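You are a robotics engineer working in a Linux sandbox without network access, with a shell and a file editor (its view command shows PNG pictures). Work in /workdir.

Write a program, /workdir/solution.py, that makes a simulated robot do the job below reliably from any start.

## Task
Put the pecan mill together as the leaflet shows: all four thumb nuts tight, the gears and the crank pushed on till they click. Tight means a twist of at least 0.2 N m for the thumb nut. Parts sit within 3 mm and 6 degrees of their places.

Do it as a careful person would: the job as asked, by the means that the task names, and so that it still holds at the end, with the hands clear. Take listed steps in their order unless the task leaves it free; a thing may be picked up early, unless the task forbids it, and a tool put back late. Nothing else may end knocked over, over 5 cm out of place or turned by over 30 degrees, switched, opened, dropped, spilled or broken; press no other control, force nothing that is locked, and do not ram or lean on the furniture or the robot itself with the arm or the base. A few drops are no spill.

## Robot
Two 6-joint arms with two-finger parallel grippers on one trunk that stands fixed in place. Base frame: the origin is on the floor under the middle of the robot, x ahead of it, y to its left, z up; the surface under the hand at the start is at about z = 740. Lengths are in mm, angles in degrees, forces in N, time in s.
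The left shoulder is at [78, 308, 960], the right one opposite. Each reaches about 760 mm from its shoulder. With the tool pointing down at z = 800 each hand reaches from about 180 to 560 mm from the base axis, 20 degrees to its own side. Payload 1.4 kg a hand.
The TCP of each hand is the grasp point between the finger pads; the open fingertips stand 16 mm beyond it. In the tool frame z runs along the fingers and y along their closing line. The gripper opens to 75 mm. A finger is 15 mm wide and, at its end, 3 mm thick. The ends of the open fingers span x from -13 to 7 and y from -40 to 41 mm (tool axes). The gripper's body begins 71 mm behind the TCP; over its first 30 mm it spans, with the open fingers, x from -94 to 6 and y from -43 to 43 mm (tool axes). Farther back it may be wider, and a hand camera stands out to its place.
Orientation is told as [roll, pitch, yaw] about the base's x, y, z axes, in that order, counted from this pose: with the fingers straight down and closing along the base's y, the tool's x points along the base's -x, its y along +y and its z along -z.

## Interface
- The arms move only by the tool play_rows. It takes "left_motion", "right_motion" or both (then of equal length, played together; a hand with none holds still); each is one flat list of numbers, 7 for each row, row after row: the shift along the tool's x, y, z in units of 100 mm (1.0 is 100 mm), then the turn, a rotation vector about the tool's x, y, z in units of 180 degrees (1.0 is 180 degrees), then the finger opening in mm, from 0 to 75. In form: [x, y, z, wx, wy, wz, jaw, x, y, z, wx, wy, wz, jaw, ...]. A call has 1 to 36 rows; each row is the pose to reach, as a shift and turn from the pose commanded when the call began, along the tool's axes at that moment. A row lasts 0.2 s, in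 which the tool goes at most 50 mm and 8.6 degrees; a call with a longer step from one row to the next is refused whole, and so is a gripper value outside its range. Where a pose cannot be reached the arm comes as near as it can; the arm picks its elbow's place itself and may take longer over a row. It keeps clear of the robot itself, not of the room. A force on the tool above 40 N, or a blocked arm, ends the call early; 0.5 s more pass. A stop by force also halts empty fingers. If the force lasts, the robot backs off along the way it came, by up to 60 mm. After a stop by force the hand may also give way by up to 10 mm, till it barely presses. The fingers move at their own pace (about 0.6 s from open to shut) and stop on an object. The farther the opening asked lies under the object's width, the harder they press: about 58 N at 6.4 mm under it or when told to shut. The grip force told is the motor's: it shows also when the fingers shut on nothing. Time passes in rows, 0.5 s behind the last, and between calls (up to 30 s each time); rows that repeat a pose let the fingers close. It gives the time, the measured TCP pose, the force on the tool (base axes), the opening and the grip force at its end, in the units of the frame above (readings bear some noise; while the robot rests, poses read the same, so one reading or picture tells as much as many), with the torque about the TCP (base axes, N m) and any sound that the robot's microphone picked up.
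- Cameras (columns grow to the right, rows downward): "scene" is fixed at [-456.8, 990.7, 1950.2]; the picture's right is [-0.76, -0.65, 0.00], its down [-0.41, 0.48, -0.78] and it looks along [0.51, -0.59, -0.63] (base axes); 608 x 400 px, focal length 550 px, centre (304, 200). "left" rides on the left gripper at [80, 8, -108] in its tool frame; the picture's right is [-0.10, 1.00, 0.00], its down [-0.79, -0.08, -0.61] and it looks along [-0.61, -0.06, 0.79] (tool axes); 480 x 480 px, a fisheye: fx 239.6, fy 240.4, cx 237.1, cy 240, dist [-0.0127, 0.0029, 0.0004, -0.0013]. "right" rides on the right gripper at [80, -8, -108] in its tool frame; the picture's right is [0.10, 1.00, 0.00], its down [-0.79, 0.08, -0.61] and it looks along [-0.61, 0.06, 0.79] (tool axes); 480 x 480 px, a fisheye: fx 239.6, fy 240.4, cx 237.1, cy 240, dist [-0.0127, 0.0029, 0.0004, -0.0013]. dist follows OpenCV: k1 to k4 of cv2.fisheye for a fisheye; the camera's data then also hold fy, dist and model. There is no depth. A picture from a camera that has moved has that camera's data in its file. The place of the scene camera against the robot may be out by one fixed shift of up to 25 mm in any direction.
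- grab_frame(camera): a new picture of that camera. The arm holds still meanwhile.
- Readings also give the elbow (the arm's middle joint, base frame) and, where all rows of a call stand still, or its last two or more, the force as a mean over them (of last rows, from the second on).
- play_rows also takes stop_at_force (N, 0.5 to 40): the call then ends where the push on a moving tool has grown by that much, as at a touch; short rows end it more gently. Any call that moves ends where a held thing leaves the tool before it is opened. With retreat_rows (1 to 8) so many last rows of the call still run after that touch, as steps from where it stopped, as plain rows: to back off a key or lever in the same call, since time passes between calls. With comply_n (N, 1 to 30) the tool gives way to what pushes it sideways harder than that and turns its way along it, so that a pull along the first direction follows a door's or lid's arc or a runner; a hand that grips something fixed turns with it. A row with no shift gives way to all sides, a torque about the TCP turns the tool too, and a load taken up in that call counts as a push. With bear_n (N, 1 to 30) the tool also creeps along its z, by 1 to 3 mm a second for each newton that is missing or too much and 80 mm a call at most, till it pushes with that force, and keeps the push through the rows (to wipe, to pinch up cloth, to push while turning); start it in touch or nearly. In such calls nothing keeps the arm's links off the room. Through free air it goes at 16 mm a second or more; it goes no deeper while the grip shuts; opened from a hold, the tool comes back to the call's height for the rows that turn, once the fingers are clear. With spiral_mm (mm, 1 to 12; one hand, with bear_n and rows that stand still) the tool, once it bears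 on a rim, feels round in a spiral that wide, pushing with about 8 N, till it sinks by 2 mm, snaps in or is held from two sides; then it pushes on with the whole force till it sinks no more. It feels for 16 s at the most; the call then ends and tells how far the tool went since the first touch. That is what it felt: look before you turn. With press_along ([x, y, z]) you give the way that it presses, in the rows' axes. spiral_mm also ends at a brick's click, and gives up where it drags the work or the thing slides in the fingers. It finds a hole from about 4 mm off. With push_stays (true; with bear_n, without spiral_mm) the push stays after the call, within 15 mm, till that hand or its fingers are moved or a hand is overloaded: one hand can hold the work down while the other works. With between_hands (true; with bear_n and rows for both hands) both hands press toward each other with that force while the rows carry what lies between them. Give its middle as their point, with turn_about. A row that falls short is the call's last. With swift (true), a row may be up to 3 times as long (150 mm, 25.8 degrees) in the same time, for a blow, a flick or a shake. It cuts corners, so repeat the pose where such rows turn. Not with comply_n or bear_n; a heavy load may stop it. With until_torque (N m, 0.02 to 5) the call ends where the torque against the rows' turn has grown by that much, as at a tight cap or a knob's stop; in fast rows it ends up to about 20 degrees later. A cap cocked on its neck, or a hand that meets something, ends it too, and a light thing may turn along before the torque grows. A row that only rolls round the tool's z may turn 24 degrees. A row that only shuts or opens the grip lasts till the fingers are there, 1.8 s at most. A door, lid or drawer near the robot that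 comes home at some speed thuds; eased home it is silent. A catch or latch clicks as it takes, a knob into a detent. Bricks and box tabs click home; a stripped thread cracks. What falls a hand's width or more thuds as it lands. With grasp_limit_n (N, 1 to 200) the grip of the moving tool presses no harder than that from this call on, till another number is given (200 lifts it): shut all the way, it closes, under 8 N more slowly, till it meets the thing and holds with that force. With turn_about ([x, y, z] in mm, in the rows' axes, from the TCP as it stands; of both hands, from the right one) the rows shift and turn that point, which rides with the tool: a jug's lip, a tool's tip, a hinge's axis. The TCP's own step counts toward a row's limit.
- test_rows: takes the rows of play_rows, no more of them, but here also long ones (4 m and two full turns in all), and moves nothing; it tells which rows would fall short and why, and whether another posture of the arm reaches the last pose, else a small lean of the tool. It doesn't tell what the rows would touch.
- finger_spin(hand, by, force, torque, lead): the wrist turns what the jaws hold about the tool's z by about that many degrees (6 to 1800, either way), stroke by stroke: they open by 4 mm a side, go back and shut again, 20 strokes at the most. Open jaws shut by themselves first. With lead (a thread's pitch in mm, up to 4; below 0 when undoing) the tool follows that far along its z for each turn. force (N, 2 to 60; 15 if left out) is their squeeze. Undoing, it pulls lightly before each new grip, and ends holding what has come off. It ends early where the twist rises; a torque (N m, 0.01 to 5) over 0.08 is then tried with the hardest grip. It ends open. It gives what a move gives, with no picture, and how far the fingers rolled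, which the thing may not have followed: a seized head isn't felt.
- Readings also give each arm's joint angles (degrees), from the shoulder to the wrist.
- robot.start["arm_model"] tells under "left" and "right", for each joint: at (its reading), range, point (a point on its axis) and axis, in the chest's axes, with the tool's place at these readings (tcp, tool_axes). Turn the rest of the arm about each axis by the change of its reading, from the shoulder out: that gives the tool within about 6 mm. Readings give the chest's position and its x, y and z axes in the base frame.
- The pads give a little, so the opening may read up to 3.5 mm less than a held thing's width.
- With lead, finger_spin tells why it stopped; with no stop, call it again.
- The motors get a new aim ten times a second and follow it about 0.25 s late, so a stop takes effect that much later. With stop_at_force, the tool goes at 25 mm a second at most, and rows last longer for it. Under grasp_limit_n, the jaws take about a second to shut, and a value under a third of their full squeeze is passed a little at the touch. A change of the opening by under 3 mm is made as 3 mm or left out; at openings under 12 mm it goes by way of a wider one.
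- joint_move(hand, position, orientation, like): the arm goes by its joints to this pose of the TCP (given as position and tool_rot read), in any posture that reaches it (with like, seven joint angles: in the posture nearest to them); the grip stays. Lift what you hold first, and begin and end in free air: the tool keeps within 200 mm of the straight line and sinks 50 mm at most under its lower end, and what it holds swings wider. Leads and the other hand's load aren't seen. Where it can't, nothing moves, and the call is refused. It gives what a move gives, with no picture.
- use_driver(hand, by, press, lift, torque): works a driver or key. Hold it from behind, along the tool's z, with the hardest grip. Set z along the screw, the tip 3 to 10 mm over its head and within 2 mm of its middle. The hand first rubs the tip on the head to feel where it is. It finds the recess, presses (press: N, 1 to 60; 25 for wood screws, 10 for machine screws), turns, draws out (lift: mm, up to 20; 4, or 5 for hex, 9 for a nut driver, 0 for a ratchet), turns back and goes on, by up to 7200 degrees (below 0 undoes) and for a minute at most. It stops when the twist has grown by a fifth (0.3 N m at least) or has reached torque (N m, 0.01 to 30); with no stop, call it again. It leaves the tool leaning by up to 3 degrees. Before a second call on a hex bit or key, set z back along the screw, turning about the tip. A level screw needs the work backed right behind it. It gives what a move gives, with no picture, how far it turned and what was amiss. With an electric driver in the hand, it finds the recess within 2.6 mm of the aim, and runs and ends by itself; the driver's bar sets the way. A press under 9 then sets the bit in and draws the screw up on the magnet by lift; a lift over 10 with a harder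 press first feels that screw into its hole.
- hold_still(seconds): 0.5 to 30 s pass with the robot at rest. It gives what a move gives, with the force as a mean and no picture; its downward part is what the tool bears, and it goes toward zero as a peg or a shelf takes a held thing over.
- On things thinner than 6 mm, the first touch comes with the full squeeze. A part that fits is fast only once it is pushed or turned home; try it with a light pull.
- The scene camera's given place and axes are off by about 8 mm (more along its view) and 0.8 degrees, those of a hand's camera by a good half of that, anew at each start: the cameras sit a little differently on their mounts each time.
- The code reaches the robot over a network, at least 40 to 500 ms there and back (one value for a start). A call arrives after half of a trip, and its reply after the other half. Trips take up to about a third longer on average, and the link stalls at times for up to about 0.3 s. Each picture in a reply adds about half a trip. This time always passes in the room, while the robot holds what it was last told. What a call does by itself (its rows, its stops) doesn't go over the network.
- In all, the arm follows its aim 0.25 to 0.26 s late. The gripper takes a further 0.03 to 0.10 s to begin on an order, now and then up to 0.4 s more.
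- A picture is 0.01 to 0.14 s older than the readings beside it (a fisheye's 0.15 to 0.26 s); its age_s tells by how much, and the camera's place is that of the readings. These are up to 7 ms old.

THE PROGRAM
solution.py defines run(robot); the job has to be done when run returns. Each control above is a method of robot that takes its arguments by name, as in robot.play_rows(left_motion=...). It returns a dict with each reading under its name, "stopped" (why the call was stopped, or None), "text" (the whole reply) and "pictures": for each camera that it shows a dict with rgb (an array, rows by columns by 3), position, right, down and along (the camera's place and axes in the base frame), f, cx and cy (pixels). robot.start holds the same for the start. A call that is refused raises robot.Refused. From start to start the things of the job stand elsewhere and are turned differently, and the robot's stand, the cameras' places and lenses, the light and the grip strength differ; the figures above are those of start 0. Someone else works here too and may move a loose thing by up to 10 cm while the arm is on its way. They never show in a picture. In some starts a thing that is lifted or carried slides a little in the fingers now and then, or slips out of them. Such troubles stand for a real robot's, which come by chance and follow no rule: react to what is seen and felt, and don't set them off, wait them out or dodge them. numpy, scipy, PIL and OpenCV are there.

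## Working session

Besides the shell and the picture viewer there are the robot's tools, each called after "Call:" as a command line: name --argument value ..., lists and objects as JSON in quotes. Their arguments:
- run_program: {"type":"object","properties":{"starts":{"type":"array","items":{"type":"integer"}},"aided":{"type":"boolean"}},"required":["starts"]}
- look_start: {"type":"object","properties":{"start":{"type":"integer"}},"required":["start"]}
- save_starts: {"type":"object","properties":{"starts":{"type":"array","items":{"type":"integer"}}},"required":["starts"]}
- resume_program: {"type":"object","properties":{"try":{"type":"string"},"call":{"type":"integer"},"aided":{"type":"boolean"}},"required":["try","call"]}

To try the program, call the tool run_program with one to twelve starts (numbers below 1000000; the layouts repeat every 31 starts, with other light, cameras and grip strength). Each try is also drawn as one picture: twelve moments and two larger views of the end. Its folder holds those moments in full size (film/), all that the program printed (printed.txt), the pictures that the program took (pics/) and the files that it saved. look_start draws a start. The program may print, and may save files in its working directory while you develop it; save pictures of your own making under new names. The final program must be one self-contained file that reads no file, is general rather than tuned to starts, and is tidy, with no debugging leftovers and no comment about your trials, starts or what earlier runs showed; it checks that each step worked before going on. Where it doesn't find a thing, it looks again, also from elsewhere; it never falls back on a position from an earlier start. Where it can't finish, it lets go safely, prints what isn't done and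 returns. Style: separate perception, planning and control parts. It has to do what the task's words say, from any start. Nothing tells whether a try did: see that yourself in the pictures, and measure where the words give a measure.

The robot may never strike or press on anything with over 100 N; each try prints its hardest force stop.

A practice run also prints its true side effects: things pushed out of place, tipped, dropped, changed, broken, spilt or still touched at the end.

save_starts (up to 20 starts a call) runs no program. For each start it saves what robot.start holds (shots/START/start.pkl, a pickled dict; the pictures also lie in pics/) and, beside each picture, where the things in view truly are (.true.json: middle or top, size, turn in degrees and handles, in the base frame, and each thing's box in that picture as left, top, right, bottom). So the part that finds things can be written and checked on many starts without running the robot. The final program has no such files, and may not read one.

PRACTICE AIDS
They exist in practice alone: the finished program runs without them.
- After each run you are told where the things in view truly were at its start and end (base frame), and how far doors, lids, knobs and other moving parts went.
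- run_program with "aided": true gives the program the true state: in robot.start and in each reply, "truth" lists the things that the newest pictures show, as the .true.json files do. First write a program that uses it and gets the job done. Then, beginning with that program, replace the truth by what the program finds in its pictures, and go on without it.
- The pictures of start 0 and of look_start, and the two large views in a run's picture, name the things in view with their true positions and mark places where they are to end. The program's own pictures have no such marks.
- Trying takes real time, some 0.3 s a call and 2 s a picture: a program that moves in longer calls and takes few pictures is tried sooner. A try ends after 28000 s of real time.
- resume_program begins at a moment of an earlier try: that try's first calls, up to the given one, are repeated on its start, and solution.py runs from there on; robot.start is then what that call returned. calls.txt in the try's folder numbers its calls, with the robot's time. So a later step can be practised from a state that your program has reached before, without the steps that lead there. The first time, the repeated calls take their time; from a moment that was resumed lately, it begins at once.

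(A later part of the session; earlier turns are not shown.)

```bash
cd /workdir; cat src/54_millplan.py src/60_control.py; cat dev/e14.py dev/z.py dev/dat.py dev/p3.py dev/p4.py
```

```text
# ---------------------------------------------------------------- planning: where the mill should stand

Shove = namedtuple("Shove", "way in_the_way kept_free")
BASE = Shape([box((-100, 100), (-76, 64), (0, FLOOR))])
LANE = Shape([box((-45, 45), (-190, -76), (0, FLOOR))])  # where the catch box is brought in
HARD_SEATS = [*WHITE_SEATS, *ROLLER_SEATS, *GEAR_SEATS, CRANK_HOME, BOX_HOME, BOX_SEAT, *BLUE_SEATS]


def before(seat, mill):
    """The robot and the mill, as it is when a seat's turn comes."""
    turn_ = next(k for k, other in enumerate(LEAFLET) if other.place is seat.place)
    return [(ROBOT, np.eye(4)), (FRAME, mill)] + [(other.kind.shape, mill @ other.place) for other in LEAFLET[:turn_]]


def within_reach(arms, mill, limit):
    return all(seat_costs(arms, seat, mill, before(seat, mill)).min() - grip_costs(seat.kind)[seat.serving].min() < limit
               for seat in HARD_SEATS)


def stretch(mills):
    """By how much the mill stands too far from the shoulders, or its front too near the chest, at a rough count."""
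    seats = np.array([(mills @ seat.place)[:, :2, 3] for seat in WHITE_SEATS + ROLLER_SEATS])
    far = np.min([np.linalg.norm(seats - arm_base(side)[:2], axis=-1) for side in SIGNS], axis=0).max(axis=0)
    front = (mills @ shift(y=-300))[:, 0, 3]
    return np.max([far - 525, 150 - front, 0.3 * (front - 640), 350 - mills[:, 0, 3]], axis=0)


def flat_ways(start, goal):
    """Ways over the bench between two places: shifting and turning at once, or one after the other."""
    step, angle = goal[:3, 3] - start[:3, 3], wrap(yaw_of(goal) - yaw_of(start))
    shares = np.linspace(0, 1, int(np.linalg.norm(step) / 20 + abs(angle) / 10) + 2)
    late, early = np.clip(2 * shares - 1, 0, 1), np.clip(2 * shares, 0, 1)
    for shifts, turns in ((shares, shares), (early, late), (late, early)):
        way = np.tile(start, (len(shares), 1, 1))
        way[:, :3, 3] += shifts[:, None] * step
        way[:, :3, :3] = Rotation.from_rotvec(np.radians(angle * turns)[:, None] * Z).as_matrix() @ start[:3, :3]
        yield way


def flat_distance(shape, places, points):
    """For each place of an oblong shape, the distance of points on the bench from it."""
    local = (points - places[:, None, :2, 3]) @ places[:, :2, :2]
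    return np.maximum(shape.corners[:, :2].min(0) - local, local - shape.corners[:, :2].max(0)).max(axis=-1)


def shoves(bench, goals, covered):
    """For each goal of the mill that nothing fixed bars, the cheapest way there with the parts that lie in it."""
    barred = np.any([footprint(cradle) for cradle in bench.cradles] + [covered], axis=0)
    brink = distance_transform_edt(~bench.top) > 24 / CELL
    rims = [cells & ~cv2.erode(np.uint8(cells), np.ones((3, 3))).astype(bool) for cells in (barred, brink)]
    groups = [CELLS[rim][::2] for rim in rims] + [apply(part.place, part.kind.balls[::8, :3])[:, :2] for part in bench.loose]
    points, owner = np.vstack(groups), np.repeat(np.arange(len(groups)), [len(group) for group in groups])
    near = np.linalg.norm(points - bench.mill[:2, 3], axis=1) < 480
    points, owner = points[near], owner[near]
    needed = np.minimum(12, flat_distance(BASE, bench.mill[None], points)[0] - 2)
    in_lane = ~np.isin(owner, [1] + [2 + k for k, part in enumerate(bench.loose) if part.kind is BOX])
    for index, goal in enumerate(goals):
        lane = set(owner[in_lane & (flat_distance(LANE, goal[None], points)[0] < np.where(owner, 6, -6))])
        options = []
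        for way in flat_ways(bench.mill, goal) if 0 not in lane else ():
            hit = lane | set(owner[flat_distance(BASE, way, points).min(axis=0) < needed])
            if not hit & {0, 1}:
                options.append((index, way, [bench.loose[k - 2] for k in hit]))
        if options:
            yield min(options, key=lambda option: len(option[2]))


def plan_shove(arms, bench):
    """A way for the mill to where the hands reach all its seats; it may also stay where it is."""
    goals = np.array([bench.mill] + [flat_pose(x, y, yaw, TABLE) for x in range(360, 580, 20) for y in range(-200, 220, 25)
                                     for yaw in range(-225, 50, 15)])
    far, wide = gap(bench.mill, goals)
    costs = (far + wide > 0) + far / 150 + wide / 60 + np.maximum(stretch(goals) + 20, 0) / 20
    order = np.argsort(np.where(stretch(goals) < 0, costs, np.inf))[:1100]
    for covered, limit in ((bench.covered, 2.4), (bench.covered, 5), (bench.covered & False, 5)):
        options = sorted(shoves(bench, goals[order], covered), key=lambda option: costs[order[option[0]]] + 0.8 * len(option[2]))
        for _, way, in_the_way in options[:20]:
            if within_reach(arms, way[-1], limit):
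                swept = [footprint((BASE, a), (BASE, b)) for a, b in zip(way, way[1:])] + [footprint((LANE, way[-1]))]
                return Shove(way, in_the_way, np.any(swept, axis=0))
    return None


def plan_drag(arms, way, obstacles):
    """The arm and the grip that take the mill the farthest along a way, and how many of its places that covers."""
    best = np.inf, None, None, 0
    tools = np.array([grip.tool for grip in MILL.grips])
    for arm in arms:
        costs = strain(arm, backed(way[0] @ tools, (0, 20, 50)), 30, obstacles + [(FRAME, way[0])]) + grip_costs(MILL)
        for count in range(2, len(way) + 1):
            step = np.concatenate([(way[count - 2] @ tools)[:, None], backed(way[count - 1] @ tools, (0, 45))], axis=1)
            costs = np.maximum(costs, strain(arm, step, 30, obstacles, 4.0) + grip_costs(MILL))
            rating = costs.min() - 10 * count / len(way)
            if rating < best[0]:
                best = rating, arm, MILL.grips[costs.argmin()], count
    return best[1:]
# ---------------------------------------------------------------- control

STIFFNESS = np.array([80.0, 80.0, 80.0, 10.0, 10.0, 10.0])  # N m a radian
FRICTION = np.array([0.22, 0.7, 0.42, 0.45, 0.45, 0.45])  # degrees by which each joint trails its aim


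class Hand:
    """One arm's link to the robot. Poses are true ones; `aim` is what the soft joints were last told."""

    def __init__(self, robot, name):
        self.robot, self.name, self.side, self.reply, self.jaw = robot, name, SIDES[name], robot.start, OPEN
        self.aim, self.goal, self.load, self.trim = self.joints, self.joints, np.zeros(4), np.zeros(6)
        self.arm = Arm(self.side, inv(self.read_pose) @ camera_pose(robot.start["pictures"][name]))

    def read(self, what):
        return np.array(self.reply[f"{self.name}_{what}"], float)

    @property
    def read_pose(self):
        rotation = Rotation.from_euler("xyz", self.read("tool_rot"), degrees=True).as_matrix()
        return pose(self.read("position"), rotation * (-1, 1, -1))

    @property
    def joints(self):
        told = np.delete(self.read("joint angles"), 2)
        return told + np.clip(np.nan_to_num(solve(self.side, self.read_pose) - told), -0.05, 0.05)

    @property
    def tool(self):
        return self.arm.tool(self.joints)

    @property
    def width(self):
        return float(self.read("grip_width"))

    def rows(self, aims, jaws):
        here = inv(chain(self.side, self.aim)[1])
        steps = [pose_step(here @ tool) for tool in chain(self.side, np.array(aims))[1]]
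        return np.c_[np.array(steps) / (100, 100, 100, 180, 180, 180), jaws].ravel().tolist()

    def fine_steps(self, aims, last, millimetres=48.0, degrees=8.4):
        """For each aim the steps through joint space, each short enough for a row, that lead to it."""
        steps = []
        for aim in aims:
            for count in range(1, 200):
                way = last + np.linspace(0, 1, count + 1)[:, None] * (aim - last)
                tools = chain(self.side, way)[1]
                far, wide = np.max([gap(a, b) for a, b in zip(tools, tools[1:])], axis=0)
                if far < millimetres and wide < degrees:
                    break
            steps.append(way[1:])
            last = aim
        return steps

    def play(self, aims, jaw=None, **options):
        """Runs through joint aims, with one opening for all or for each; False if the robot stopped on the way."""
        steps = self.fine_steps(np.clip(aims, LIMITS[:, 0], LIMITS[:, 1]), self.aim)
        jaws = np.broadcast_to(np.clip(self.jaw if jaw is None else jaw, 0, OPEN), len(steps))
        aims, jaws = np.vstack(steps), np.repeat(jaws, [len(s) for s in steps])
        for k in range(0, len(aims), 36):
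            rows = slice(k, k + 36)
            self.reply = self.robot.play_rows(**{f"{self.name}_motion": self.rows(aims[rows], jaws[rows])}, **options)
            self.aim, self.jaw = aims[rows][-1], float(jaws[rows][-1])
            if self.reply["stopped"] or "out of reach" in self.reply["text"]:
                self.aim = self.goal = self.joints
                return False
        return True

    def follow(self, way, force=(0, 0, 0), twist=0.0, jaw=None, **options):
        """Runs through joint positions, aiming beyond each by the joints' friction, the load and a force to push with."""
        aims, at, lead = [], self.joints, np.zeros(6)
        for joints in way:
            moving = abs(joints - at) > 0.08
            at, lead = np.where(moving, joints, at), np.where(moving, np.sign(joints - at) * FRICTION, lead)
            rates = jacobian(self.side, joints)
            lever = (chain(self.side, joints)[1][:3, :3] @ self.load[:3]) / 1000
            wrench = np.r_[force + self.load[3] * Z, np.cross(lever, self.load[3] * Z)]
            aims.append(joints + lead + self.trim + np.degrees(rates.T @ wrench / STIFFNESS))
        self.goal = np.array(way[-1])
        return self.play(aims, jaw, **options)

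    def travel(self, waypoints, jaw=None):
        """Goes through joint waypoints, slowing down at the end."""
        self.trim = np.zeros(6)
        way = list(np.vstack(self.fine_steps(waypoints, self.goal, 35, 6.5)))
        before = way[-2] if len(way) > 1 else self.goal
        return self.follow(way[:-1] + [before + (way[-1] - before) * s for s in (0.55, 0.8, 0.93, 1.0)], jaw=jaw)

    def glide(self, *tools, pace=4.0, **options):
        """Moves the tool straight through poses, so many mm a row."""
        way = []
        for start, end in zip([self.arm.tool(self.goal), *tools], tools):
            far, wide = gap(start, end)
            way += [blend(start, end, s) for s in np.linspace(0, 1, int(max(far, 2 * wide) / pace) + 2)[1:]]
        return self.follow(self.arm.joints(np.array(way + way[-1:])), **options)

    def arrive(self, tool, way_in, within=0.8):
        """Comes to a pose along a short way, again and again, trimming the aim by what it misses."""
        across = np.eye(3) - 0.75 * np.outer(unit(way_in), unit(way_in))
        for _ in range(4):
            self.glide(shift(*-way_in) @ tool, tool, pace=3)
            miss = np.linalg.norm(across @ (self.tool - tool)[:3, 3])
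            if miss < within:
                break
            self.trim = self.trim + 0.8 * np.clip(self.goal - self.joints, -1.5, 1.5)
        return miss

    def grip(self, jaw, **options):
        return self.play([self.aim] * 2, jaw, **options)

    def look(self):
        return View(self.robot.grab_frame(camera=self.name)["pictures"][self.name], self.arm, self.width)
def run(robot):
    L,R=Hand(robot,'left'),Hand(robot,'right'); cal=Calibration([L.arm,R.arm]); V=[]
    tr=lambda tag:print('   ',tag,[(t['centre'],t['yaw'],t['tilt'],t['foot_top_z']) for t in truth(robot,'mill frame',h.name)])
    f=[t for t in robot.start['truth'] if 'mill frame' in t['name']][0] if not isinstance(robot.start['truth'],dict) else [t for t in robot.start['truth']['things'] if 'mill frame' in t['name']][0]
    high=[(ROBOT,np.eye(4)),(Shape([box((-500,1500),(-900,900),(700,925))]),np.eye(4))]
    for h in (L,R):
        h.travel([PARK]); h.arm.mount=inv(fit_mount(h.look()).place)
        for q in spread_out(lookouts(h.arm,np.r_[f['centre'][:2],830],(250,300,360)),SURVEY,3):
            h.travel(route(h.arm,h.goal,q,hand_balls(75),high)); V.append(h.look())
        h.travel(route(h.arm,h.goal,PARK,hand_balls(75),high))
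    m=find_mill(V,np.r_[f['centre'][:2],740],cal); W=m.place; print(W[:3,3],yaw_of(W)); obs=[(ROBOT,np.eye(4)),(FRAME,W)]
    G=[g for i in SIGNS for g in pinches((i*47,0,135),X,6,((-3,0,0),),either_way=True)]; best=(np.inf,)
    D=shift(x=-100); D2=pose((D@W)[:3,3])@spin(Z,-40)@inv(pose(W[:3,3]))
    for hh in (L,R):
        T=W@np.array([g.tool for g in G]); s=strain(hh.arm,backed(T,(0,20,50)),22,obs)+strain(hh.arm,np.stack([D@T,D2@T],1),22,obs[:1])
        if s.min()<best[0]: best=(s.min(),hh,T[s.argmin()])
    _,h,T=best; print(best)
    h.travel(route(h.arm,h.goal,h.arm.joints(T@shift(z=-50)),hand_balls(22),obs),22); v=h.look(); ft=fit_mill(v,W,spread(4,4,4,1,1,1)); print(ft.score); W2=v.camera@ft.place; T=W2@inv(W)@T
    h.glide(T,pace=4); rep(h,'at'); tr('0'); h.grip(0); rep(h,'grip'); tr('grip'); T=h.tool
    for F in (0,5,10,15,20):
        h.glide(shift(z=4)@T,force=F*Z); h.play([h.aim]*4); rep(h,F); tr(F)
    h.glide(T); rep(h,'down'); tr('down')
    for k in (.25,.5,.75,1):
        h.glide(shift(x=-100*k)@T,pace=4,force=5*Z); rep(h,k); tr(k)
    for k in (.5,1):
        h.glide(blend(D@T,D2@T,k),pace=4,force=5*Z); rep(h,k); tr(k)
    h.glide(h.tool); h.grip(22); tr('open'); h.glide(h.tool@shift(z=-50)); tr('off')
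import pickle,time
np.set_printoptions(precision=2,suppress=True,linewidth=200)
def R_(roll,pitch,yaw): return Rotation.from_euler('xyz',[roll,pitch,yaw],degrees=True).as_matrix()*(-1,1,-1)
def odd(h): return [l for l in h.reply['text'].split('\n') if not l.startswith(('left_','right_','time','chest')) and 'joints allow' not in l]
def rep(h,tag=''):
    print(tag,h.name,h.reply['time'],'off',pose_step(inv(h.arm.tool(h.goal))@h.tool),'F',h.reply.get(h.name+'_mean force',h.read('force')),h.read('wrist_torque'),'w',h.width,*odd(h))
def truth(robot,name=None,camera='scene'):
    t=robot.grab_frame(camera=camera)['truth']; t=t['things'] if isinstance(t,dict) else t
    return [x for x in t if name is None or name in x['name']]
exec(open('/workdir/dev/lib.py').read())
def unpack(p): return dict(p,rgb=cv2.imdecode(p['rgb'],1))
def data(n):
    d=pickle.load(open(f'/workdir/data/{n}.pkl','rb')); d['start']['pictures']={k:unpack(v) for k,v in d['start']['pictures'].items()}
    for l in d['log']: l['pic']=unpack(l['pic'])
    return d
def read_pose(r,n): return pose(r[n+'_position'],Rotation.from_euler('xyz',r[n+'_tool_rot'],degrees=True).as_matrix()*(-1,1,-1))
def views_of(d):
    st=d['start']; arms={n:Arm(SIDES[n],inv(read_pose(st,n))@camera_pose(st['pictures'][n])) for n in SIDES}
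    V=[]
    for n in SIDES: v=View(st['pictures'][n],arms[n],st[n+'_grip_width']); v.tag='start'; V.append(v)
    for l in d['log']: v=View(l['pic'],arms[l['hand']],l['width']); v.tag=l['tag']; V.append(v)
    return list(arms.values()),V
def true_mill(d):
    f=[t for t in d['things'] if 'mill frame' in t['name']][0]; return flat_pose(*f['centre'][:2],f['yaw'],740)@shift(0,4,0)
def _safe(a):
    import traceback
    try: return _F(a)
    except Exception: return f'{a} '+traceback.format_exc()[-500:]
def pool(f,items):
    global _F; _F=f
    import multiprocessing as mp
    cv2.setNumThreads(1)
    with mp.get_context('fork').Pool(2) as P: return P.map(_safe,items,1)
ALL=list(range(64,95))
import os
def calibrated(n,fresh=False):
    d=data(n); arms,V=views_of(d); cal=Calibration(arms); fn=f'/workdir/data/cal{n}.pkl'
    if fresh or not os.path.exists(fn):
        for a in arms: a.mount=inv(max([fit_mount(v) for v in V if v.arm is a and v.tag in('start','park')],key=lambda f:f.score).place)
        m=find_mill([v for v in V if v.tag=='mill'],spot_mill([v for v in V if v.tag!='mill'])[0],cal)
        pickle.dump(([(a.mount,a.errors,cal.doubts[a]) for a in arms],m.first,m.step,[(arms.index(s.arm),s.joints,s.place,s.weight) for s in cal.sightings]),open(fn,'wb'))
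    A,first,step,S=pickle.load(open(fn,'rb')); m=Landmark(first); m.step=step if len(step)==4 else np.insert(step,2,0)
    for a,(mo,e,db) in zip(arms,A): a.mount,a.errors,cal.doubts[a]=mo,e,db
    cal.sightings=[Sighting(arms[k],j,m,p,w) for k,j,p,w in S]
    return d,V,cal,m
def true_parts(d,m):
    G=m.place@inv(true_mill(d)); K={k.name:k for k in KIT}; out=[]
    for t in d['things']:
        if t['name'] not in K: continue
        k=K[t['name']]; x,y,z=t['centre']; P=flat_pose(x,y,t['yaw'],t['foot_top_z'][0])
        if 'roller' in k.name: P=flat_pose(x,y,t['yaw'],z)@shift(0,10 if k is BLACK_ROLLER else 18.5,0)
        if k is CRANK: P=flat_pose(x,y,t['yaw'],750.6)@spin(Y,90)@shift(0,29.3,-23) if t['tilt']>45 else flat_pose(x,y,t['yaw'],740)@shift(0,29.3,0)
        if k is BOX: P=P
        if 'bearing' in k.name and t['tilt']>45: P=flat_pose(x,y,t['yaw'],745)@spin(X,90)@shift(z=-k.shape.centre[2])
        out.append((k,G@P))
    return out
exec(open('/workdir/dev/dat.py').read())
K={k.name:k for k in KIT}
def bench_of(n):
    A,M,P,B=pickle.load(open(f'/workdir/data/full{n}.pkl','rb')); arms=[Arm(s,a[0]) for s,a in zip((1,-1),A)]
    for a,(mo,e) in zip(arms,A): a.errors=e
    b=Bench(M)
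    for k,pl in P: b.add(K[k],pl)
    b.chart(B>.5); return arms,b
def chart(b,n,extra=None):
    im=np.full(b.top.shape+(3,),255,np.uint8); im[~b.top]=215; im[b.covered]=90; im[b.clutter[0][0].distance[:,:,3].repeat(2,0).repeat(2,1)<0]=0
    if extra is not None: im[extra]=(150,255,150)
    for k,t in enumerate(b.things()): im[footprint(t)]=(0,0,255) if k==0 else (255,120,0)
    im=np.ascontiguousarray(im[::-1,::-1]); cv2.putText(im,str(n),(4,190),0,.5,(0,160,255),2); return im
def f(n):
    arms,b=bench_of(n); t=time.process_time(); s=plan_shove(arms,b); out=f'{n} {b.mill[0,3]:.0f} {b.mill[1,3]:.0f} {yaw_of(b.mill):.0f} -> '
    if s is None: return out+'NONE',chart(b,n)
    g=s.way[-1]; out+=f'{g[0,3]:.0f} {g[1,3]:.0f} {yaw_of(g):.0f} {[p.kind.name for p in s.in_the_way]} t{time.process_time()-t:.0f} '; way=s.way
    while len(way)>1 and gap(way[0],way[-1])[0]+gap(way[0],way[-1])[1]>0.1:
        a,gr,c=plan_drag(arms,way,b.obstacles(*s.in_the_way)[:1]+b.things(*s.in_the_way)[1:]); out+=f'[{a and a.side} {c}/{len(way)}]'
        if c<2: break
        way=way[c-1:]
    return out,chart(b,n,s.kept_free)
if __name__=='__main__':
    R=pool(f,[int(a) for a in sys.argv[1:]] or ALL); print('\n'.join(r[0] for r in R)); mont([r[1] for r in R],5,'/workdir/v/a.jpg')
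exec(open('/workdir/dev/p3.py').read().split('def f(n)')[0])
def g(n):
    arms,b=bench_of(n); t=time.process_time(); s=plan_shove(arms,b); out=f'{n}'
    if s is None: return out+' NONE'
    goal=s.way[-1]
    def rest(part,onward,keep,detour):
        for cl in (b.clutter,[]):
            obs=b.obstacles(part)+cl; holds=some_of(picks(arms,part,obs,grip_costs(part.kind)))
            if holds:
                put,hold=plan_rest(arms,part.kind,holds,onward,b.room([part],keep),(part.place[:2,3]+(380,0))/2,obs,detour)
                if hold: return put,hold,not cl
        return None,holds,0
    for p in s.in_the_way:
        seat=next(q for q in LEAFLET if q.kind is p.kind); put,hold,cl=rest(p,seat_costs(arms,seat,goal,before(seat,goal)),s.kept_free,6)
        out+=f' aside({p.kind.name} {put and round(put.cost,1)})'
        if put: p.place=put.place
    way=s.way
    while len(way)>1 and gap(way[0],way[-1])[0]+gap(way[0],way[-1])[1]>0.1:
        a,gr,c=plan_drag(arms,way,b.obstacles()[:1]+b.things()[1:]); out+=f' [{a and a.side} {gr and gr.width} {c}/{len(way)}]'
        if c<2: break
        way=way[c-1:]
    b.mill=goal
    for seat in LEAFLET:
        parts=[p for p in b.loose if p.kind is seat.kind]
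        if not parts: continue
        for k in range(2):
            onward=seat_costs(arms,seat,b.mill,b.obstacles(*parts[:1])); best=None
            if not np.isfinite(onward.min()): out+=f' NOSEAT({seat.kind.name})'; break
            for cl in (b.clutter,[]):
                P=[q[0] for q in [picks(arms,p,b.obstacles(p)+cl,onward) for p in parts] if q]
                if P: best=min(P,key=lambda p:p.cost); out+=f' noclutter({seat.kind.name})'*(not cl); break
            if best: 
                if best.cost>5: out+=f' hard({seat.kind.name} {best.cost:.1f})'
                break
            R=[(rest(p,onward,footprint((LANE,b.mill)),np.inf),p) for p in parts]; ok=[r for r in R if r[0][0]]
            if not ok: out+=f' FAIL({seat.kind.name} holds {[len(r[0][1] or []) for r in R]} at {[p.place[:3,3].round() for p in parts]})'; break
            (put,hold,cl),p=min(ok,key=lambda r:r[0][0].cost); p.place=put.place; out+=f' re({seat.kind.name} {put.cost:.1f})'
        b.loose.remove(best.part if best else parts[0]); b.seated[seat]=seat.place
    return out.replace(' bearing','').replace('thumb ','').replace('catch ','')+f' t{time.process_time()-t:.0f}'
print('\n'.join(pool(g,[int(a) for a in sys.argv[1:]] or ALL)))
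```

```bash
cd /workdir; cat dev/x.py dev/y.py dev/e12.py dev/e13.py; cat dev/inv.py dev/inv2.py dev/lib.py dev/d1.py
```

```text
# helpers for experiments (appended after src)
import pickle,time
np.set_printoptions(precision=2,suppress=True,linewidth=200)
def R_(roll,pitch,yaw): return Rotation.from_euler('xyz',[roll,pitch,yaw],degrees=True).as_matrix()*(-1,1,-1)
def redness(v):
    r,g,b=np.moveaxis(v.rgb,2,0); return np.clip(((r-g)/(r+g+12)-0.25)*10,-1,1).astype(np.float32)
def lookpose(target,dist,pitch,yaw,roll=0,off=18):
    R=R_(roll,pitch,yaw); d=R@np.array([-np.sin(np.radians(off)),0,np.cos(np.radians(off))])
    return pose(np.array(target)-d*dist-R@np.array([80,0,-108.]),R)
def mountfit(hand,pic):
    v=View(pic); g=inv(hand.told_mount); f=fit_shape(v,hand_shape(75),g,camera_doubt(g,3.5,.3),reaches=(14,10,6,3,2)); hand.arm.mount=inv(f.place); return f.score
def seemill(cal,hand,screens=(),v=None,learn=True):
    v=v or hand.look(); g,d=cal.expect(hand.arm,v.joints); sc=[v.hand,*screens]
    ev=redness(v); ev[cv2.dilate(silhouette(v,*v.hand[:2]),np.ones((3,3)))>0]=0
    best=fit_shape(v,FRAME,g,d*4,sc,reaches=(8,5,3,2,2))
    if best.score<.55:
      for roll in (0,-4,4):
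        p,_=slide_onto(v,FRAME,pose(rotation=turn(g[:3,3],roll))@g,ev,50)
        f=fit_shape(v,FRAME,g,d*4,sc,reaches=(12,8,5,3,2,2),start=p)
        if f.score>best.score: best=f
    print('mill',hand.name,round(best.score,2),best.count,pose_step(inv(g)@best.place))
    if learn and best.score>.45: cal.learn(hand.arm,v.joints,best)
    return v,hand.arm.tool(v.joints)@hand.arm.mount@best.place
def odd(h): return [l for l in h.reply['text'].split('\n') if not l.startswith(('left_','right_','time','chest')) and 'joints allow' not in l]
def rep(h,tag=''):
    print(tag,h.name,h.reply['time'],'off',h.tool[:3,3]-h.arm.tool(h.goal)[:3,3],'dq',h.aim-h.joints,'F',h.reply.get(h.name+'_mean force',h.read('force')),h.read('wrist_torque'),'w',h.width,h.read('gripper_force'),*odd(h))
def goto(h,T,jaw=None):
    q=h.arm.joints(T); assert leeway(q)>1,q
    if not h.travel([q],jaw): rep(h,'STOP')
def truth(robot,name=None):
    t=robot.grab_frame(camera='scene')['truth']; t=t['things'] if isinstance(t,dict) else t
    return [x for x in t if name is None or name in x['name']]
def setup(robot,W):
    L,R=Hand(robot,'left'),Hand(robot,'right'); cal=Calibration([L.arm,R.arm]); cal.reset_mill(W,1,.5)
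    for h in (L,R): print(mountfit(h,robot.start['pictures'][h.name])); h.park=h.arm.joints(pose((250,480*h.side,1000),R_(0,0,30*h.side))); h.travel([h.park])
    for h in (L,R):
        for dist,pitch,yaw,roll in ((330,-35,40,0),(270,-10,0,15),(270,-15,85,-10),(250,-25,35,0)):
            T=lookpose(W[:3,3]+(0,0,90),dist,pitch,-yaw*h.side,roll*h.side)
            if leeway(h.arm.joints(T))>3: goto(h,T); h.play([h.aim]); seemill(cal,h)
        h.travel([h.park]); print(h.arm.errors)
    return L,R,cal
KINDS={k.name:k for k in (BOX,WHITE,BLUE,BLACK_ROLLER,SILVER_ROLLER,HOPPER,NUT,BLACK_GEAR,BRASS_GEAR,CRANK,GUARD,LID)}
class Part:
    def __init__(s,kind,place): s.kind,s.place,s.seat=kind,place,None
def from_truth(t):
    k=KINDS[t['name']]; x,y,z=t['centre']; P=flat_pose(x,y,t['yaw'],t['foot_top_z'][0])
    if 'roller' in k.name: P=flat_pose(x,y,t['yaw'],z)@shift(0,10 if k is BLACK_ROLLER else 18.5,0)
    if k is CRANK: P=flat_pose(x,y,t['yaw'],750.6)@spin(Y,90)@shift(0,29.3,-23)
    return Part(k,P)
PICS=[]; WEIGHT={'black roller':3,'silver roller':3,'hopper':3.4,'brass gear':1,'crank':.8}
def note(v,items,tag):
    im=cv2.resize(np.clip(v.rgb[:,:,::-1]*1.2,0,255).astype(np.uint8),None,fx=2,fy=2,interpolation=cv2.INTER_CUBIC)
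    for k,it in enumerate(items):
        p,t=visible_edges(v,it[0],it[1],it[2] if len(it)>2 else ())
        for u,w in (v.project(apply(it[1],p))+.5)*2-.5: cv2.circle(im,(int(u*8),int(w*8)),5,[(0,255,0),(255,255,0),(255,0,255)][k%3],-1,cv2.LINE_AA,3)
    cv2.putText(im,tag,(5,25),0,.8,(255,255,255),2); cv2.imwrite(f'n{len(PICS):03d}.jpg',im); PICS.append(tag)
class X_:
    def __init__(s,robot,W,L,R,cal,parts): s.robot,s.L,s.R,s.cal,s.parts=robot,L,R,cal,parts
    def obs(s,*without):
        return [(ROBOT,np.eye(4)),(FRAME,s.cal.mill)]+[(p.kind.shape,s.cal.mill@p.seat.place if p.seat else p.place) for p in s.parts if p not in without and (p.place is not None or p.seat)]
    def go(s,h,T,jaw=None,held=None):
        jaw=h.jaw if jaw is None else jaw; balls=hand_balls(round(max(jaw,h.width)))
        if held: balls=np.vstack([balls,carried(inv(held.grip),held.kind.balls)])
        w=route(h.arm,h.goal,h.arm.joints(T) if T.shape==(4,4) else T,balls,s.obs(held)); assert w is not None
        if not h.travel(w,jaw): rep(h,'STOP')
    def plan(s,part,seat,hands=None,ok=lambda g:True,pref=lambda T:0):
        k=part.kind; best=(np.inf,); obs=s.obs(part); W=s.cal.mill; gt=SPINS if k is CRANK else k.turns
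        for h in hands or (s.L,s.R):
            for w in {g.width for g in k.grips}:
                G=[g for g in k.grips if g.width==w and ok(g)]
                if not G: continue
                tools=np.array([g.tool for g in G])
                P=(part.place@k.turns[None]@tools[:,None]).reshape(-1,4,4)
                a=strain(h.arm,np.concatenate([backed(P,(0,15,35,55)),shifted(P,[40*Z])],1),min(75,w+14),obs).reshape(len(G),-1)
                Q=(W@seat.place@gt[None]@tools[:,None]).reshape(-1,4,4); Q[~np.repeat(np.isfinite(a.min(1)),len(gt)),2,3]=3000
                b=(strain(h.arm,np.concatenate([shifted(Q,[W[:3,:3]@seat.lead*f for f in (0,.15,.3,.6,1)]),backed(Q,(20,50))],1),min(75,w+5),obs)+[pref(T) for T in Q]).reshape(len(G),-1)
                c=a.min(1)+b.min(1)+[g.cost for g in G]; j=c.argmin()
                if c[j]<best[0]: best=(c[j],h,G[j]._replace(tool=k.turns[a[j].argmin()]@G[j].tool),seat.place@gt[b[j].argmin()]@inv(k.turns[a[j].argmin()]))
        assert np.isfinite(best[0]),k.name
        print('plan',k.name,round(best[0],2),best[1].name,best[2].width,'z',(part.place@best[2].tool)[:3,2],'->',(W@best[3]@best[2].tool)[:3,2]); return best[1:]
    def see(s,h,part,v=None):
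        v=v or h.look(); cam=h.arm.tool(v.joints)@h.arm.mount; g=inv(cam)@part.place; A=adjoint(pose(rotation=part.place[:3,:3].T))
        sc=[v.hand,(FRAME,inv(cam)@s.cal.mill,1)]
        D=A@spread(8,8,.2,.3,.3,4)@A.T+camera_doubt(g,.1,.25); f=max([fit_shape(v,part.kind.shape,g,D,sc,(6,4,3,2),p) for p in [g]+likely_shifts(v,part.kind.shape,g,sc,20)],key=lambda f:f.score)
        print('see',part.kind.name,round(f.score,2),f.count,pose_step(inv(g)@f.place)); note(v,[(part.kind.shape,f.place,sc)],'see'); part.place=cam@f.place; return f
    def inhand(s,h,part,v=None,wide=1):
        v=v or h.look(); g=inv(part.grip@h.arm.mount); A=adjoint(part.grip)
        f=fit_shape(v,part.kind.shape,g,A@spread(2,.4,2,1.5,4,1.5)@A.T*wide,[v.hand],(4,3,2) if part.kind.shape.radius<30 else (10,6,3,2)); old=part.grip
        part.grip=inv(h.arm.mount@f.place); print('inhand',round(f.score,2),f.count,pose_step(inv(old)@part.grip)); return v,f
    def pick(s,h,part,g,lift=50):
        jaw=min(75,g.width+14); s.go(h,part.place@g.tool@shift(z=-55),jaw); s.see(h,part)
        h.glide(part.place@g.tool@shift(z=-12),pace=8); s.see(h,part); h.glide(part.place@g.tool,pace=3); rep(h,'at'); part.grip=inv(part.place)@h.tool; part.grip=part.grip@shift(y=-inv(part.grip)[1,:]@np.r_[g.tool[:3,3],1]*-1)
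        h.grip(0); rep(h,'grip'); s.weigh(h,part); h.glide(shift(z=lift)@h.arm.tool(h.goal),pace=6); rep(h,'lift'); h.play([h.aim]*4); rep(h,'lifted'); part.place=None
        v,f=s.inhand(h,part); note(v,[(part.kind.shape,f.place,[v.hand])],'held')
    def weigh(s,h,part): h.load=np.r_[apply(inv(part.grip),part.kind.shape.centre),WEIGHT.get(part.kind.name,0.2)]
    def servo(s,h,part,target,n=2,way=-10*Z):
        for k in range(n):
            v=h.look(); sc=[(part.kind.shape,inv(part.grip@h.arm.mount),2)]+[(p.kind.shape,inv(h.arm.tool(v.joints)@h.arm.mount)@s.cal.mill@p.seat.place,1) for p in s.parts if p.seat]
            _,W=seemill(s.cal,h,sc,v); _,f=s.inhand(h,part,v); T=W@target@part.grip; cam=h.arm.tool(v.joints)@h.arm.mount
            note(v,[(part.kind.shape,f.place,[v.hand]),(FRAME,inv(cam)@W,[v.hand]+sc)],'servo'); e=pose_step(inv(target)@inv(W)@h.tool@inv(part.grip)); print('err',e)
            print('arrive',h.arrive(T,W[:3,:3]@way),h.trim)
        return W
    def where(s,h,part,W,goal,tag=''): print('  part',tag,pose_step(inv(goal)@inv(W)@h.tool@inv(part.grip)),end=' '); rep(h)
    def release(s,h,part,seat,w):
        h.grip(min(75,w+7)); h.load=np.zeros(4); h.trim=np.zeros(6); part.seat=seat; h.glide(h.arm.tool(h.goal)@shift(z=-55),pace=5); note(h.look(),[],'after')
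        W=s.cal.mill
        for t in truth(s.robot,part.kind.name): print('  truth',apply(inv(W),t['centre']),t['yaw'],t['tilt'],t['foot_top_z'])
    def put(s,part,seat,pace=3,force=3,**kw):
        h,g,goal=s.plan(part,seat,**kw); o=s.L if h is s.R else s.R; s.go(o,o.park); s.pick(h,part,g); hover=shift(*seat.lead)@goal
        s.go(h,s.cal.mill@shift(*12*unit(seat.lead))@hover@part.grip,held=part); W=s.servo(h,part,hover,way=-10*unit(seat.lead)); s.where(h,part,W,goal,'hover')
        for f in (.75,.5,.25,0):
            h.glide(W@shift(*seat.lead*f)@goal@part.grip,pace=pace); s.where(h,part,W,goal,f)
        h.glide(W@goal@part.grip,force=-force*W[:3,:3]@unit(seat.lead)); s.where(h,part,W,goal,'push'); note(h.look(),[],'in'); h.glide(h.tool)
        s.release(h,part,seat,g.width)
    def seek(s,h,part,P,out,force=1.5,R=5,turns=3,tw=1.0,n=34,phase=0):
        # P: part pose in base, out: unit direction out of the seat
        u=unit(np.cross(out,(.3,.5,.8))); v=np.cross(out,u); t=np.linspace(0,1,n+1)[1:]; a=2*np.pi*turns*t+phase; r=R*np.sqrt(t); r[-2:]*=(.5,0)
        tools=[pose(P[:3,3]+rr*(np.cos(aa)*u+np.sin(aa)*v),turn(out,tw*rr/R*np.sin(1.7*aa))@P[:3,:3])@part.grip for aa,rr in zip(a,r)]
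        return h.follow(h.arm.joints(np.array(tools)),force=-force*out)
    def stroke(s,h,part,P,a0,a1,w,press=1,last=False):
        # P: nut pose in base; turns from a0 down to a1 (clockwise from above)
        n=int(abs(a1-a0)/7)+1; T=lambda a:P@spin(Z,a)@part.grip
        h.follow(h.arm.joints(np.array([T(a) for a in np.linspace(a0,a1,n+1)[1:]]+[T(a1)])),force=-press*Z)
    def get(s,name,k=0): return [p for p in s.parts if p.kind.name==name][k]
def begin(robot):
    tr=robot.start['truth']; tr=tr['things'] if isinstance(tr,dict) else tr; f=[t for t in tr if 'frame' in t['name']][0]; W=flat_pose(*f['centre'][:2],f['yaw'],740)@shift(0,4,0)
    L,R,cal=setup(robot,W); return X_(robot,W,L,R,cal,[from_truth(t) for t in tr if t['name'] in KINDS])
def save(x):
    pickle.dump(dict(cal=(x.cal.state,x.cal.doubt),hands=[(h.aim,h.goal,h.load,h.jaw,h.arm.mount,h.told_mount,h.park) for h in(x.L,x.R)],parts=[(p.kind.name,p.place,None if p.seat is None else p.seat[1:],getattr(p,'grip',None)) for p in x.parts]),open('state.pkl','wb'))
def restore(robot,run):
    import glob; d=pickle.load(open(glob.glob(f'/workdir/runs/{run}*/state.pkl')[0],'rb')); H=[]
    for n,v in zip(('left','right'),d['hands']):
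        h=object.__new__(Hand); h.robot,h.name,h.arm,h.side=robot,n,Arm(SIDES[n]),SIDES[n]; h.reply=robot.hold_still(seconds=.5); h.aim,h.goal,h.load,h.jaw,h.arm.mount,h.told_mount,h.park=v; h.trim=np.zeros(6); h.load=h.load if len(h.load)==4 else np.zeros(4); H.append(h)
    cal=Calibration([h.arm for h in H]); cal.state,cal.doubt=d['cal']
    for h in H: h.arm.errors=cal._errors(h.arm,cal.state).copy()
    parts=[]
    for n,pl,se,gr in d['parts']: p=Part(KINDS[n],pl); p.seat=se and Seat(p.kind,*se); p.grip=gr; parts.append(p)
    return X_(robot,None,*H,cal,parts)
def run(robot):
    x=restore(robot,'019')
    def tr(name): print('     ',[(t['name'],t['centre'],t['yaw'],t['tilt']) for t in truth(robot) if name in t['name'] or 'frame' in t['name'] or 'roller' in t['name']])
    try:
      for name,seat in (('black gear',GEAR_SEATS[0]),('brass gear',GEAR_SEATS[1])):
        p=x.get(name); h,g,goal=x.plan(p,seat); o=x.L if h is x.R else x.R; x.go(o,o.park); x.pick(h,p,g); hover=shift(*seat.lead)@goal
        x.go(h,x.cal.mill@shift(*12*unit(seat.lead))@hover@p.grip,held=p); W=x.servo(h,p,hover,way=-10*unit(seat.lead)); x.where(h,p,W,goal,'hover')
        out=W[:3,:3]@unit(seat.lead); L=np.linalg.norm(seat.lead); dep=lambda:pose_step(inv(goal)@inv(W)@h.tool@inv(p.grip))[2]
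        h.glide(shift(*out*(L-10))@W@goal@p.grip,pace=2); x.where(h,p,W,goal,'touch')
        for k in range(3):
            d=dep(); x.seek(h,p,shift(*out*d)@W@goal,out,2,4+k,tw=2,phase=2*k); x.where(h,p,W,goal,'seek'); note(h.look(),[],'seek')
            if dep()<L-12: break
        tr(name)
        for F in (3,6,9,12,15,18,21,24):
            d=dep(); h.follow([h.arm.joints(shift(*out*max(0,d-6))@W@goal@p.grip)]*6,force=-F*out); x.where(h,p,W,goal,F); tr(name)
            if 'click' in h.reply['text']: break
        note(h.look(),[],'in'); h.glide(h.tool); x.release(h,p,seat,g.width)
    finally: save(x)
def run(robot):
    x=restore(robot,'024'); x.cal.loosen_mill(3,1)
    def tr(name): print('     ',[(t['name'],t['centre'],t['yaw'],t['tilt'],t['foot_top_z']) for t in truth(robot) if name in t['name'] or 'frame' in t['name'] or name=='gear' and 'roller' in t['name']])
    p=x.get('black gear'); p.seat=None; p.place=flat_pose(254,-117,0,740); seat=GEAR_SEATS[0]
    h,g,goal=x.plan(p,seat); o=x.L if h is x.R else x.R; x.go(o,o.park); x.pick(h,p,g); hover=shift(*seat.lead)@goal
    x.go(h,x.cal.mill@shift(*12*unit(seat.lead))@hover@p.grip,held=p); W=x.servo(h,p,hover,way=-10*unit(seat.lead)); x.where(h,p,W,goal,'hover')
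    out=W[:3,:3]@unit(seat.lead); L=np.linalg.norm(seat.lead); dep=lambda:pose_step(inv(goal)@inv(W)@h.tool@inv(p.grip))[2]
    h.glide(shift(*out*(L-10))@W@goal@p.grip,pace=2); x.where(h,p,W,goal,'touch')
    for k in range(3):
        d=dep(); x.seek(h,p,shift(*out*d)@W@goal,out,2,3+k,tw=2,phase=2*k); x.where(h,p,W,goal,'seek'); note(h.look(),[],'seek')
        if dep()<L-12: break
    tr('gear')
    for F in (3,5,7,9,10,11,12,13,14):
        d=dep(); h.follow([h.arm.joints(shift(*out*max(0,d-4))@W@goal@p.grip)]*6,force=-F*out); x.where(h,p,W,goal,F)
        if 'snap' in h.reply['text']: break
    tr('gear'); note(h.look(),[],'in'); h.glide(h.tool); x.release(h,p,seat,g.width)
    for name,seat in (('finger guard',GUARD_SEAT),('hopper lid',LID_SEAT)):
        x.put(x.get(name),seat); tr(name[-3:])
    save(x)
    h=x.R; W=x.cal.mill; T=pose(apply(W,(115,0,45)),R_(20,0,0))
    x.go(h,shift(y=-30,z=30)@T,0); h.glide(T); h.glide(shift(y=160)@T,force=12*Y); rep(h); tr('lid'); h.glide(shift(y=-60)@h.tool)
exec(open('/workdir/dev/dat.py').read())
[stencils(k,r) for k in KIT for r in range(len(k.rests))]
def f(n):
    d,V,cal,m=calibrated(n); t=time.process_time(); th=[(FRAME,m.place),(CHEST,np.eye(4))]; pv=PaintVotes(V,th); P=[]; out=f'{n}'
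    for k,c in KIT.items():
        F=find_parts(k,c,pv,V,th,cal)
        if len(F)<c: out+=f' MISSING {k.name} {c-len(F)}'
        for x in F:
            L=Landmark(x.place,k.lift); P.append((k,L,x.score)); th.append((k.shape,x.place))
            for v,ft in x.sightings:
                if ft.score>.45: cal.add(v,L,ft)
    cal.solve(3); T=true_parts(d,m); E=[]
    for k,Q in T:
        c=[(np.linalg.norm((apply(L.place,k.shape.centre)-apply(Q,k.shape.centre))[:2]),L,s) for kk,L,s in P if kk is k]
        if not c: continue
        dd,L,s=min(c,key=lambda x:x[0]); ang=min(gap(L.place@tn,Q)[1] for tn in k.turns); dz=(apply(L.place,k.shape.centre)-apply(Q,k.shape.centre))[2]; E.append(dd)
        if dd>12 or (ang>10 and k is not CRANK) or abs(dz)>4 or s<1.03: out+=f' | {k.name} d{dd:.0f} a{ang:.0f} z{dz:.1f} s{s:.2f} at {Q[:2,3].round()}'
    B=bare_share(V,th[:2]); im=cv2.cvtColor(np.uint8(255*B)[::-1,::-1],cv2.COLOR_GRAY2BGR)
    for k,L,s in P+[(FRAME,m,1)]:
        p=apply(L.place,getattr(k,'shape',k).corners); cv2.polylines(im,[cv2.convexHull(np.int32(np.c_[(720-p[:,1])/4-1,(900-p[:,0])/4-1]))],1,(0,0,255))
    cv2.putText(im,str(n),(4,190),0,.5,(0,255,0),1)
    pickle.dump(([(a.mount,a.errors) for a in cal.arms],m.place,[(k.name,L.place,s) for k,L,s in P],B),open(f'/workdir/data/inv{n}.pkl','wb'))
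    return out+f' med {np.median(E):.1f} t {time.process_time()-t:.0f}',im
R=pool(f,[int(a) for a in sys.argv[1:]] or ALL); print('\n'.join(r[0] for r in R)); mont([r[1] for r in R],5,'/workdir/v/a.jpg')
exec(open('/workdir/dev/dat.py').read())
K={k.name:k for k in KIT}
def f(n):
    d,V,cal,m=calibrated(n); A,M,P,B=pickle.load(open(f'/workdir/data/inv{n}.pkl','rb'))
    for a,(mo,e) in zip(cal.arms,A): a.mount,a.errors=mo,e
    b=Bench(M); m.first,m.step=M,np.zeros(4)
    for k,pl,s in P: b.add(K[k],pl)
    for k,Q in true_parts(d,m):
        if sum(p.kind is k for p in b.loose)<KIT[k] and not any(p.kind is k and np.linalg.norm(p.place[:2,3]-Q[:2,3])<30 for p in b.loose): b.add(k,Q); print(n,'added',k.name)
    B=bare_share(V,b.things()+[(CHEST,np.eye(4))])
    pickle.dump((A,M,[(p.kind.name,p.place) for p in b.loose],B),open(f'/workdir/data/full{n}.pkl','wb'))
pool(f,ALL)
import glob,pickle,json,sys,time
sys.path[:0]=['/workdir/dev','/workdir']
for _f in sorted(glob.glob('/workdir/src/*.py')):
    exec(compile(open(_f).read(),_f,'exec'),globals())
from mont import mont
def draw(view,items,s=3,crop=None,raw=None,gain=1,label=None,pad=20):
    """items: (shape,place[,screens])"""
    im=np.clip((view.rgb if raw is None else raw.astype(np.float32))[:,:,::-1]*gain,0,255).astype(np.uint8)
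    im=cv2.resize(im,None,fx=s,fy=s,interpolation=cv2.INTER_CUBIC); allp=[]
    cols=[(0,255,0),(255,255,0),(255,0,255),(0,255,255),(255,128,0)]
    for k,it in enumerate(items):
        p,t=visible_edges(view,it[0],it[1],it[2] if len(it)>2 else ())
        px=(view.project(apply(it[1],p))+.5)*s-.5; allp.append(px)
        for u,v in px: cv2.circle(im,(int(round(u*8)),int(round(v*8))),6,cols[k%5],-1,cv2.LINE_AA,3)
    if crop=='auto':
        a=np.vstack(allp)
        if len(a): lo=np.maximum(a.min(0)-pad*s,0).astype(int); hi=(a.max(0)+pad*s).astype(int); im=im[lo[1]:hi[1],lo[0]:hi[0]]
    elif crop: im=im[int(crop[1]*s):int(crop[3]*s),int(crop[0]*s):int(crop[2]*s)]
    im=np.ascontiguousarray(im)
    if label: cv2.putText(im,label,(4,16),0,.5,(255,255,255),3); cv2.putText(im,label,(4,16),0,.5,(0,0,0),1)
    return im
def fitto(im,w,h):
    k=min(w/im.shape[1],h/im.shape[0]); return cv2.resize(im,None,fx=k,fy=k,interpolation=cv2.INTER_AREA if k<1 else cv2.INTER_CUBIC)
def load(run,name='log.pkl'): return pickle.load(open(glob.glob(f'/workdir/runs/{run}*')[0]+'/'+name,'rb'))
np.set_printoptions(precision=2,suppress=True,linewidth=160)
def dims(build,P,views,places,free,doubt=None,rounds=(4,3,2,2),screens=None,sig=2.0,guesses=None,verbose=True):
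    """Joint fit of model dimensions and per-view places."""
    P=dict(P); P0=dict(P); places=list(places); guesses=guesses or list(places); doubt=spread(20,20,20,5,5,5) if doubt is None else doubt
    n=len(free); m=len(views)
    for reach in rounds:
        S=Shape(build(P)); pert=[]
        for k in free:
            Q=dict(P); Q[k]+=0.01; pcs=build(Q); pert.append((np.vstack([p.edges for p in pcs]),np.vstack([p.limbs for p in pcs])))
        data=[]
        for i,v in enumerate(views):
            eye=inv(places[i])[:3,3]; pts,tg=S.outline(eye); dp=[]
            for E_,L_ in pert:
                T=object.__new__(Shape); T.limbs=L_ if L_.shape==S.limbs.shape else S.limbs; E_=E_ if E_.shape==S.edges.shape else S.edges
                T.points=E_[S.index,0]+(E_[S.index,1]-E_[S.index,0])*S.share[:,None]; T.tangents=S.tangents
                q=T.outline(eye)[0]; dp.append((q-pts)/0.01 if q.shape==pts.shape else 0*pts)
            keep=v.covers(v.project(apply(places[i],pts)))&~S.hides(pts,eye)&(abs(np.sum(unit(pts-eye)*tg,1))<.97)
            for sc,at,mg in (screens[i] if screens else ()):
                keep&=~sc.hides(apply(inv(at)@places[i],pts),inv(at)[:3,3],mg)
            px,nr,rt=edge_geometry(v,places[i],pts[keep],tg[keep]); off,w=find_edges(v,px,nr,reach)
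            J=np.zeros((keep.sum(),n+6*m)); J[:,n+6*i:n+6*i+6]=rt
            for k in range(n): J[:,k]=np.sum(rt[:,:3]*dp[k][keep],1)
            data.append((J,off,w))
        J,off,w=[np.vstack(x) for x in zip(*data)]
        pr=np.zeros((n+6*m,)*2); dr=np.zeros(n+6*m); pr[:n,:n]=np.eye(n)/sig**2; dr[:n]=[P[k]-P0[k] for k in free]
        for i in range(m):
            s=slice(n+6*i,n+6*i+6); pr[s,s]=np.linalg.inv(doubt if np.ndim(doubt)==2 else doubt[i]); dr[s]=pose_step(inv(guesses[i])@places[i])
        st=np.zeros(n+6*m)
        for width in np.geomspace(.5*reach,.6,8):
            ms=off-(J@st)[:,None]; vo=w*np.exp(-.5*(ms/width)**2); vo/=vo.sum(1,keepdims=True)+.2
            H=J.T@(J*vo.sum(1)[:,None])/width**2*.3
            st+=np.linalg.solve(H+pr,J.T@(vo*ms).sum(1)/width**2*.3-pr@(dr+st))
        for k,name in enumerate(free): P[name]+=st[k]
        places=[places[i]@step_pose(st[n+6*i:n+6*i+6]) for i in range(m)]
    sd=np.sqrt(np.diag(np.linalg.inv(H+pr)))
    if verbose: print(' '.join(f'{k}={P[k]:.2f}({sd[i]:.2f})' for i,k in enumerate(free)),' rms',np.sqrt((vo*ms**2).sum()/vo.sum()).round(2))
    return P,places
def run(robot):
    T=lambda r:(r['truth']['things'] if isinstance(r['truth'],dict) else r['truth'])
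    L,R=Hand(robot,'left'),Hand(robot,'right'); log=[]; things=list(T(robot.start))
    def pack(pic): return dict(pic,rgb=cv2.imencode('.png',np.asarray(pic['rgb'],np.uint8))[1])
    def snap(h,tag):
        r=robot.grab_frame(camera=h.name); things.extend(T(r)); log.append(dict(hand=h.name,tag=tag,pic=pack(r['pictures'][h.name]),width=h.width,joints=h.joints))
    for h in (L,R): h.travel([PARK]); snap(h,'park')
    for h in (L,R):
        for q in SURVEY:
            if not h.travel([q],4): rep(h,'STOP')
            snap(h,'survey')
        f=[t for t in things if 'mill frame' in t['name']][0]
        for q in spread_out(lookouts(h.arm,np.r_[f['centre'][:2],830],(250,300,360)),SURVEY,4):
            w=route(h.arm,h.goal,q,hand_balls(75),[(ROBOT,np.eye(4)),(Shape([box((-500,1500),(-900,900),(700,925))]),np.eye(4))])
            if w is None: print('noroute'); continue
            if not h.travel(w): rep(h,'STOP')
            snap(h,'mill')
        h.travel(route(h.arm,h.goal,PARK,hand_balls(75),[(ROBOT,np.eye(4)),(Shape([box((-500,1500),(-900,900),(700,925))]),np.eye(4))]))
    st={k:v for k,v in robot.start.items() if k!='truth'}; st['pictures']={k:pack(v) for k,v in st['pictures'].items()}
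    pickle.dump(dict(start=st,log=log,things=list({(t['name'],tuple(t['centre'])):t for t in things}.values())),open('survey.pkl','wb'))
```

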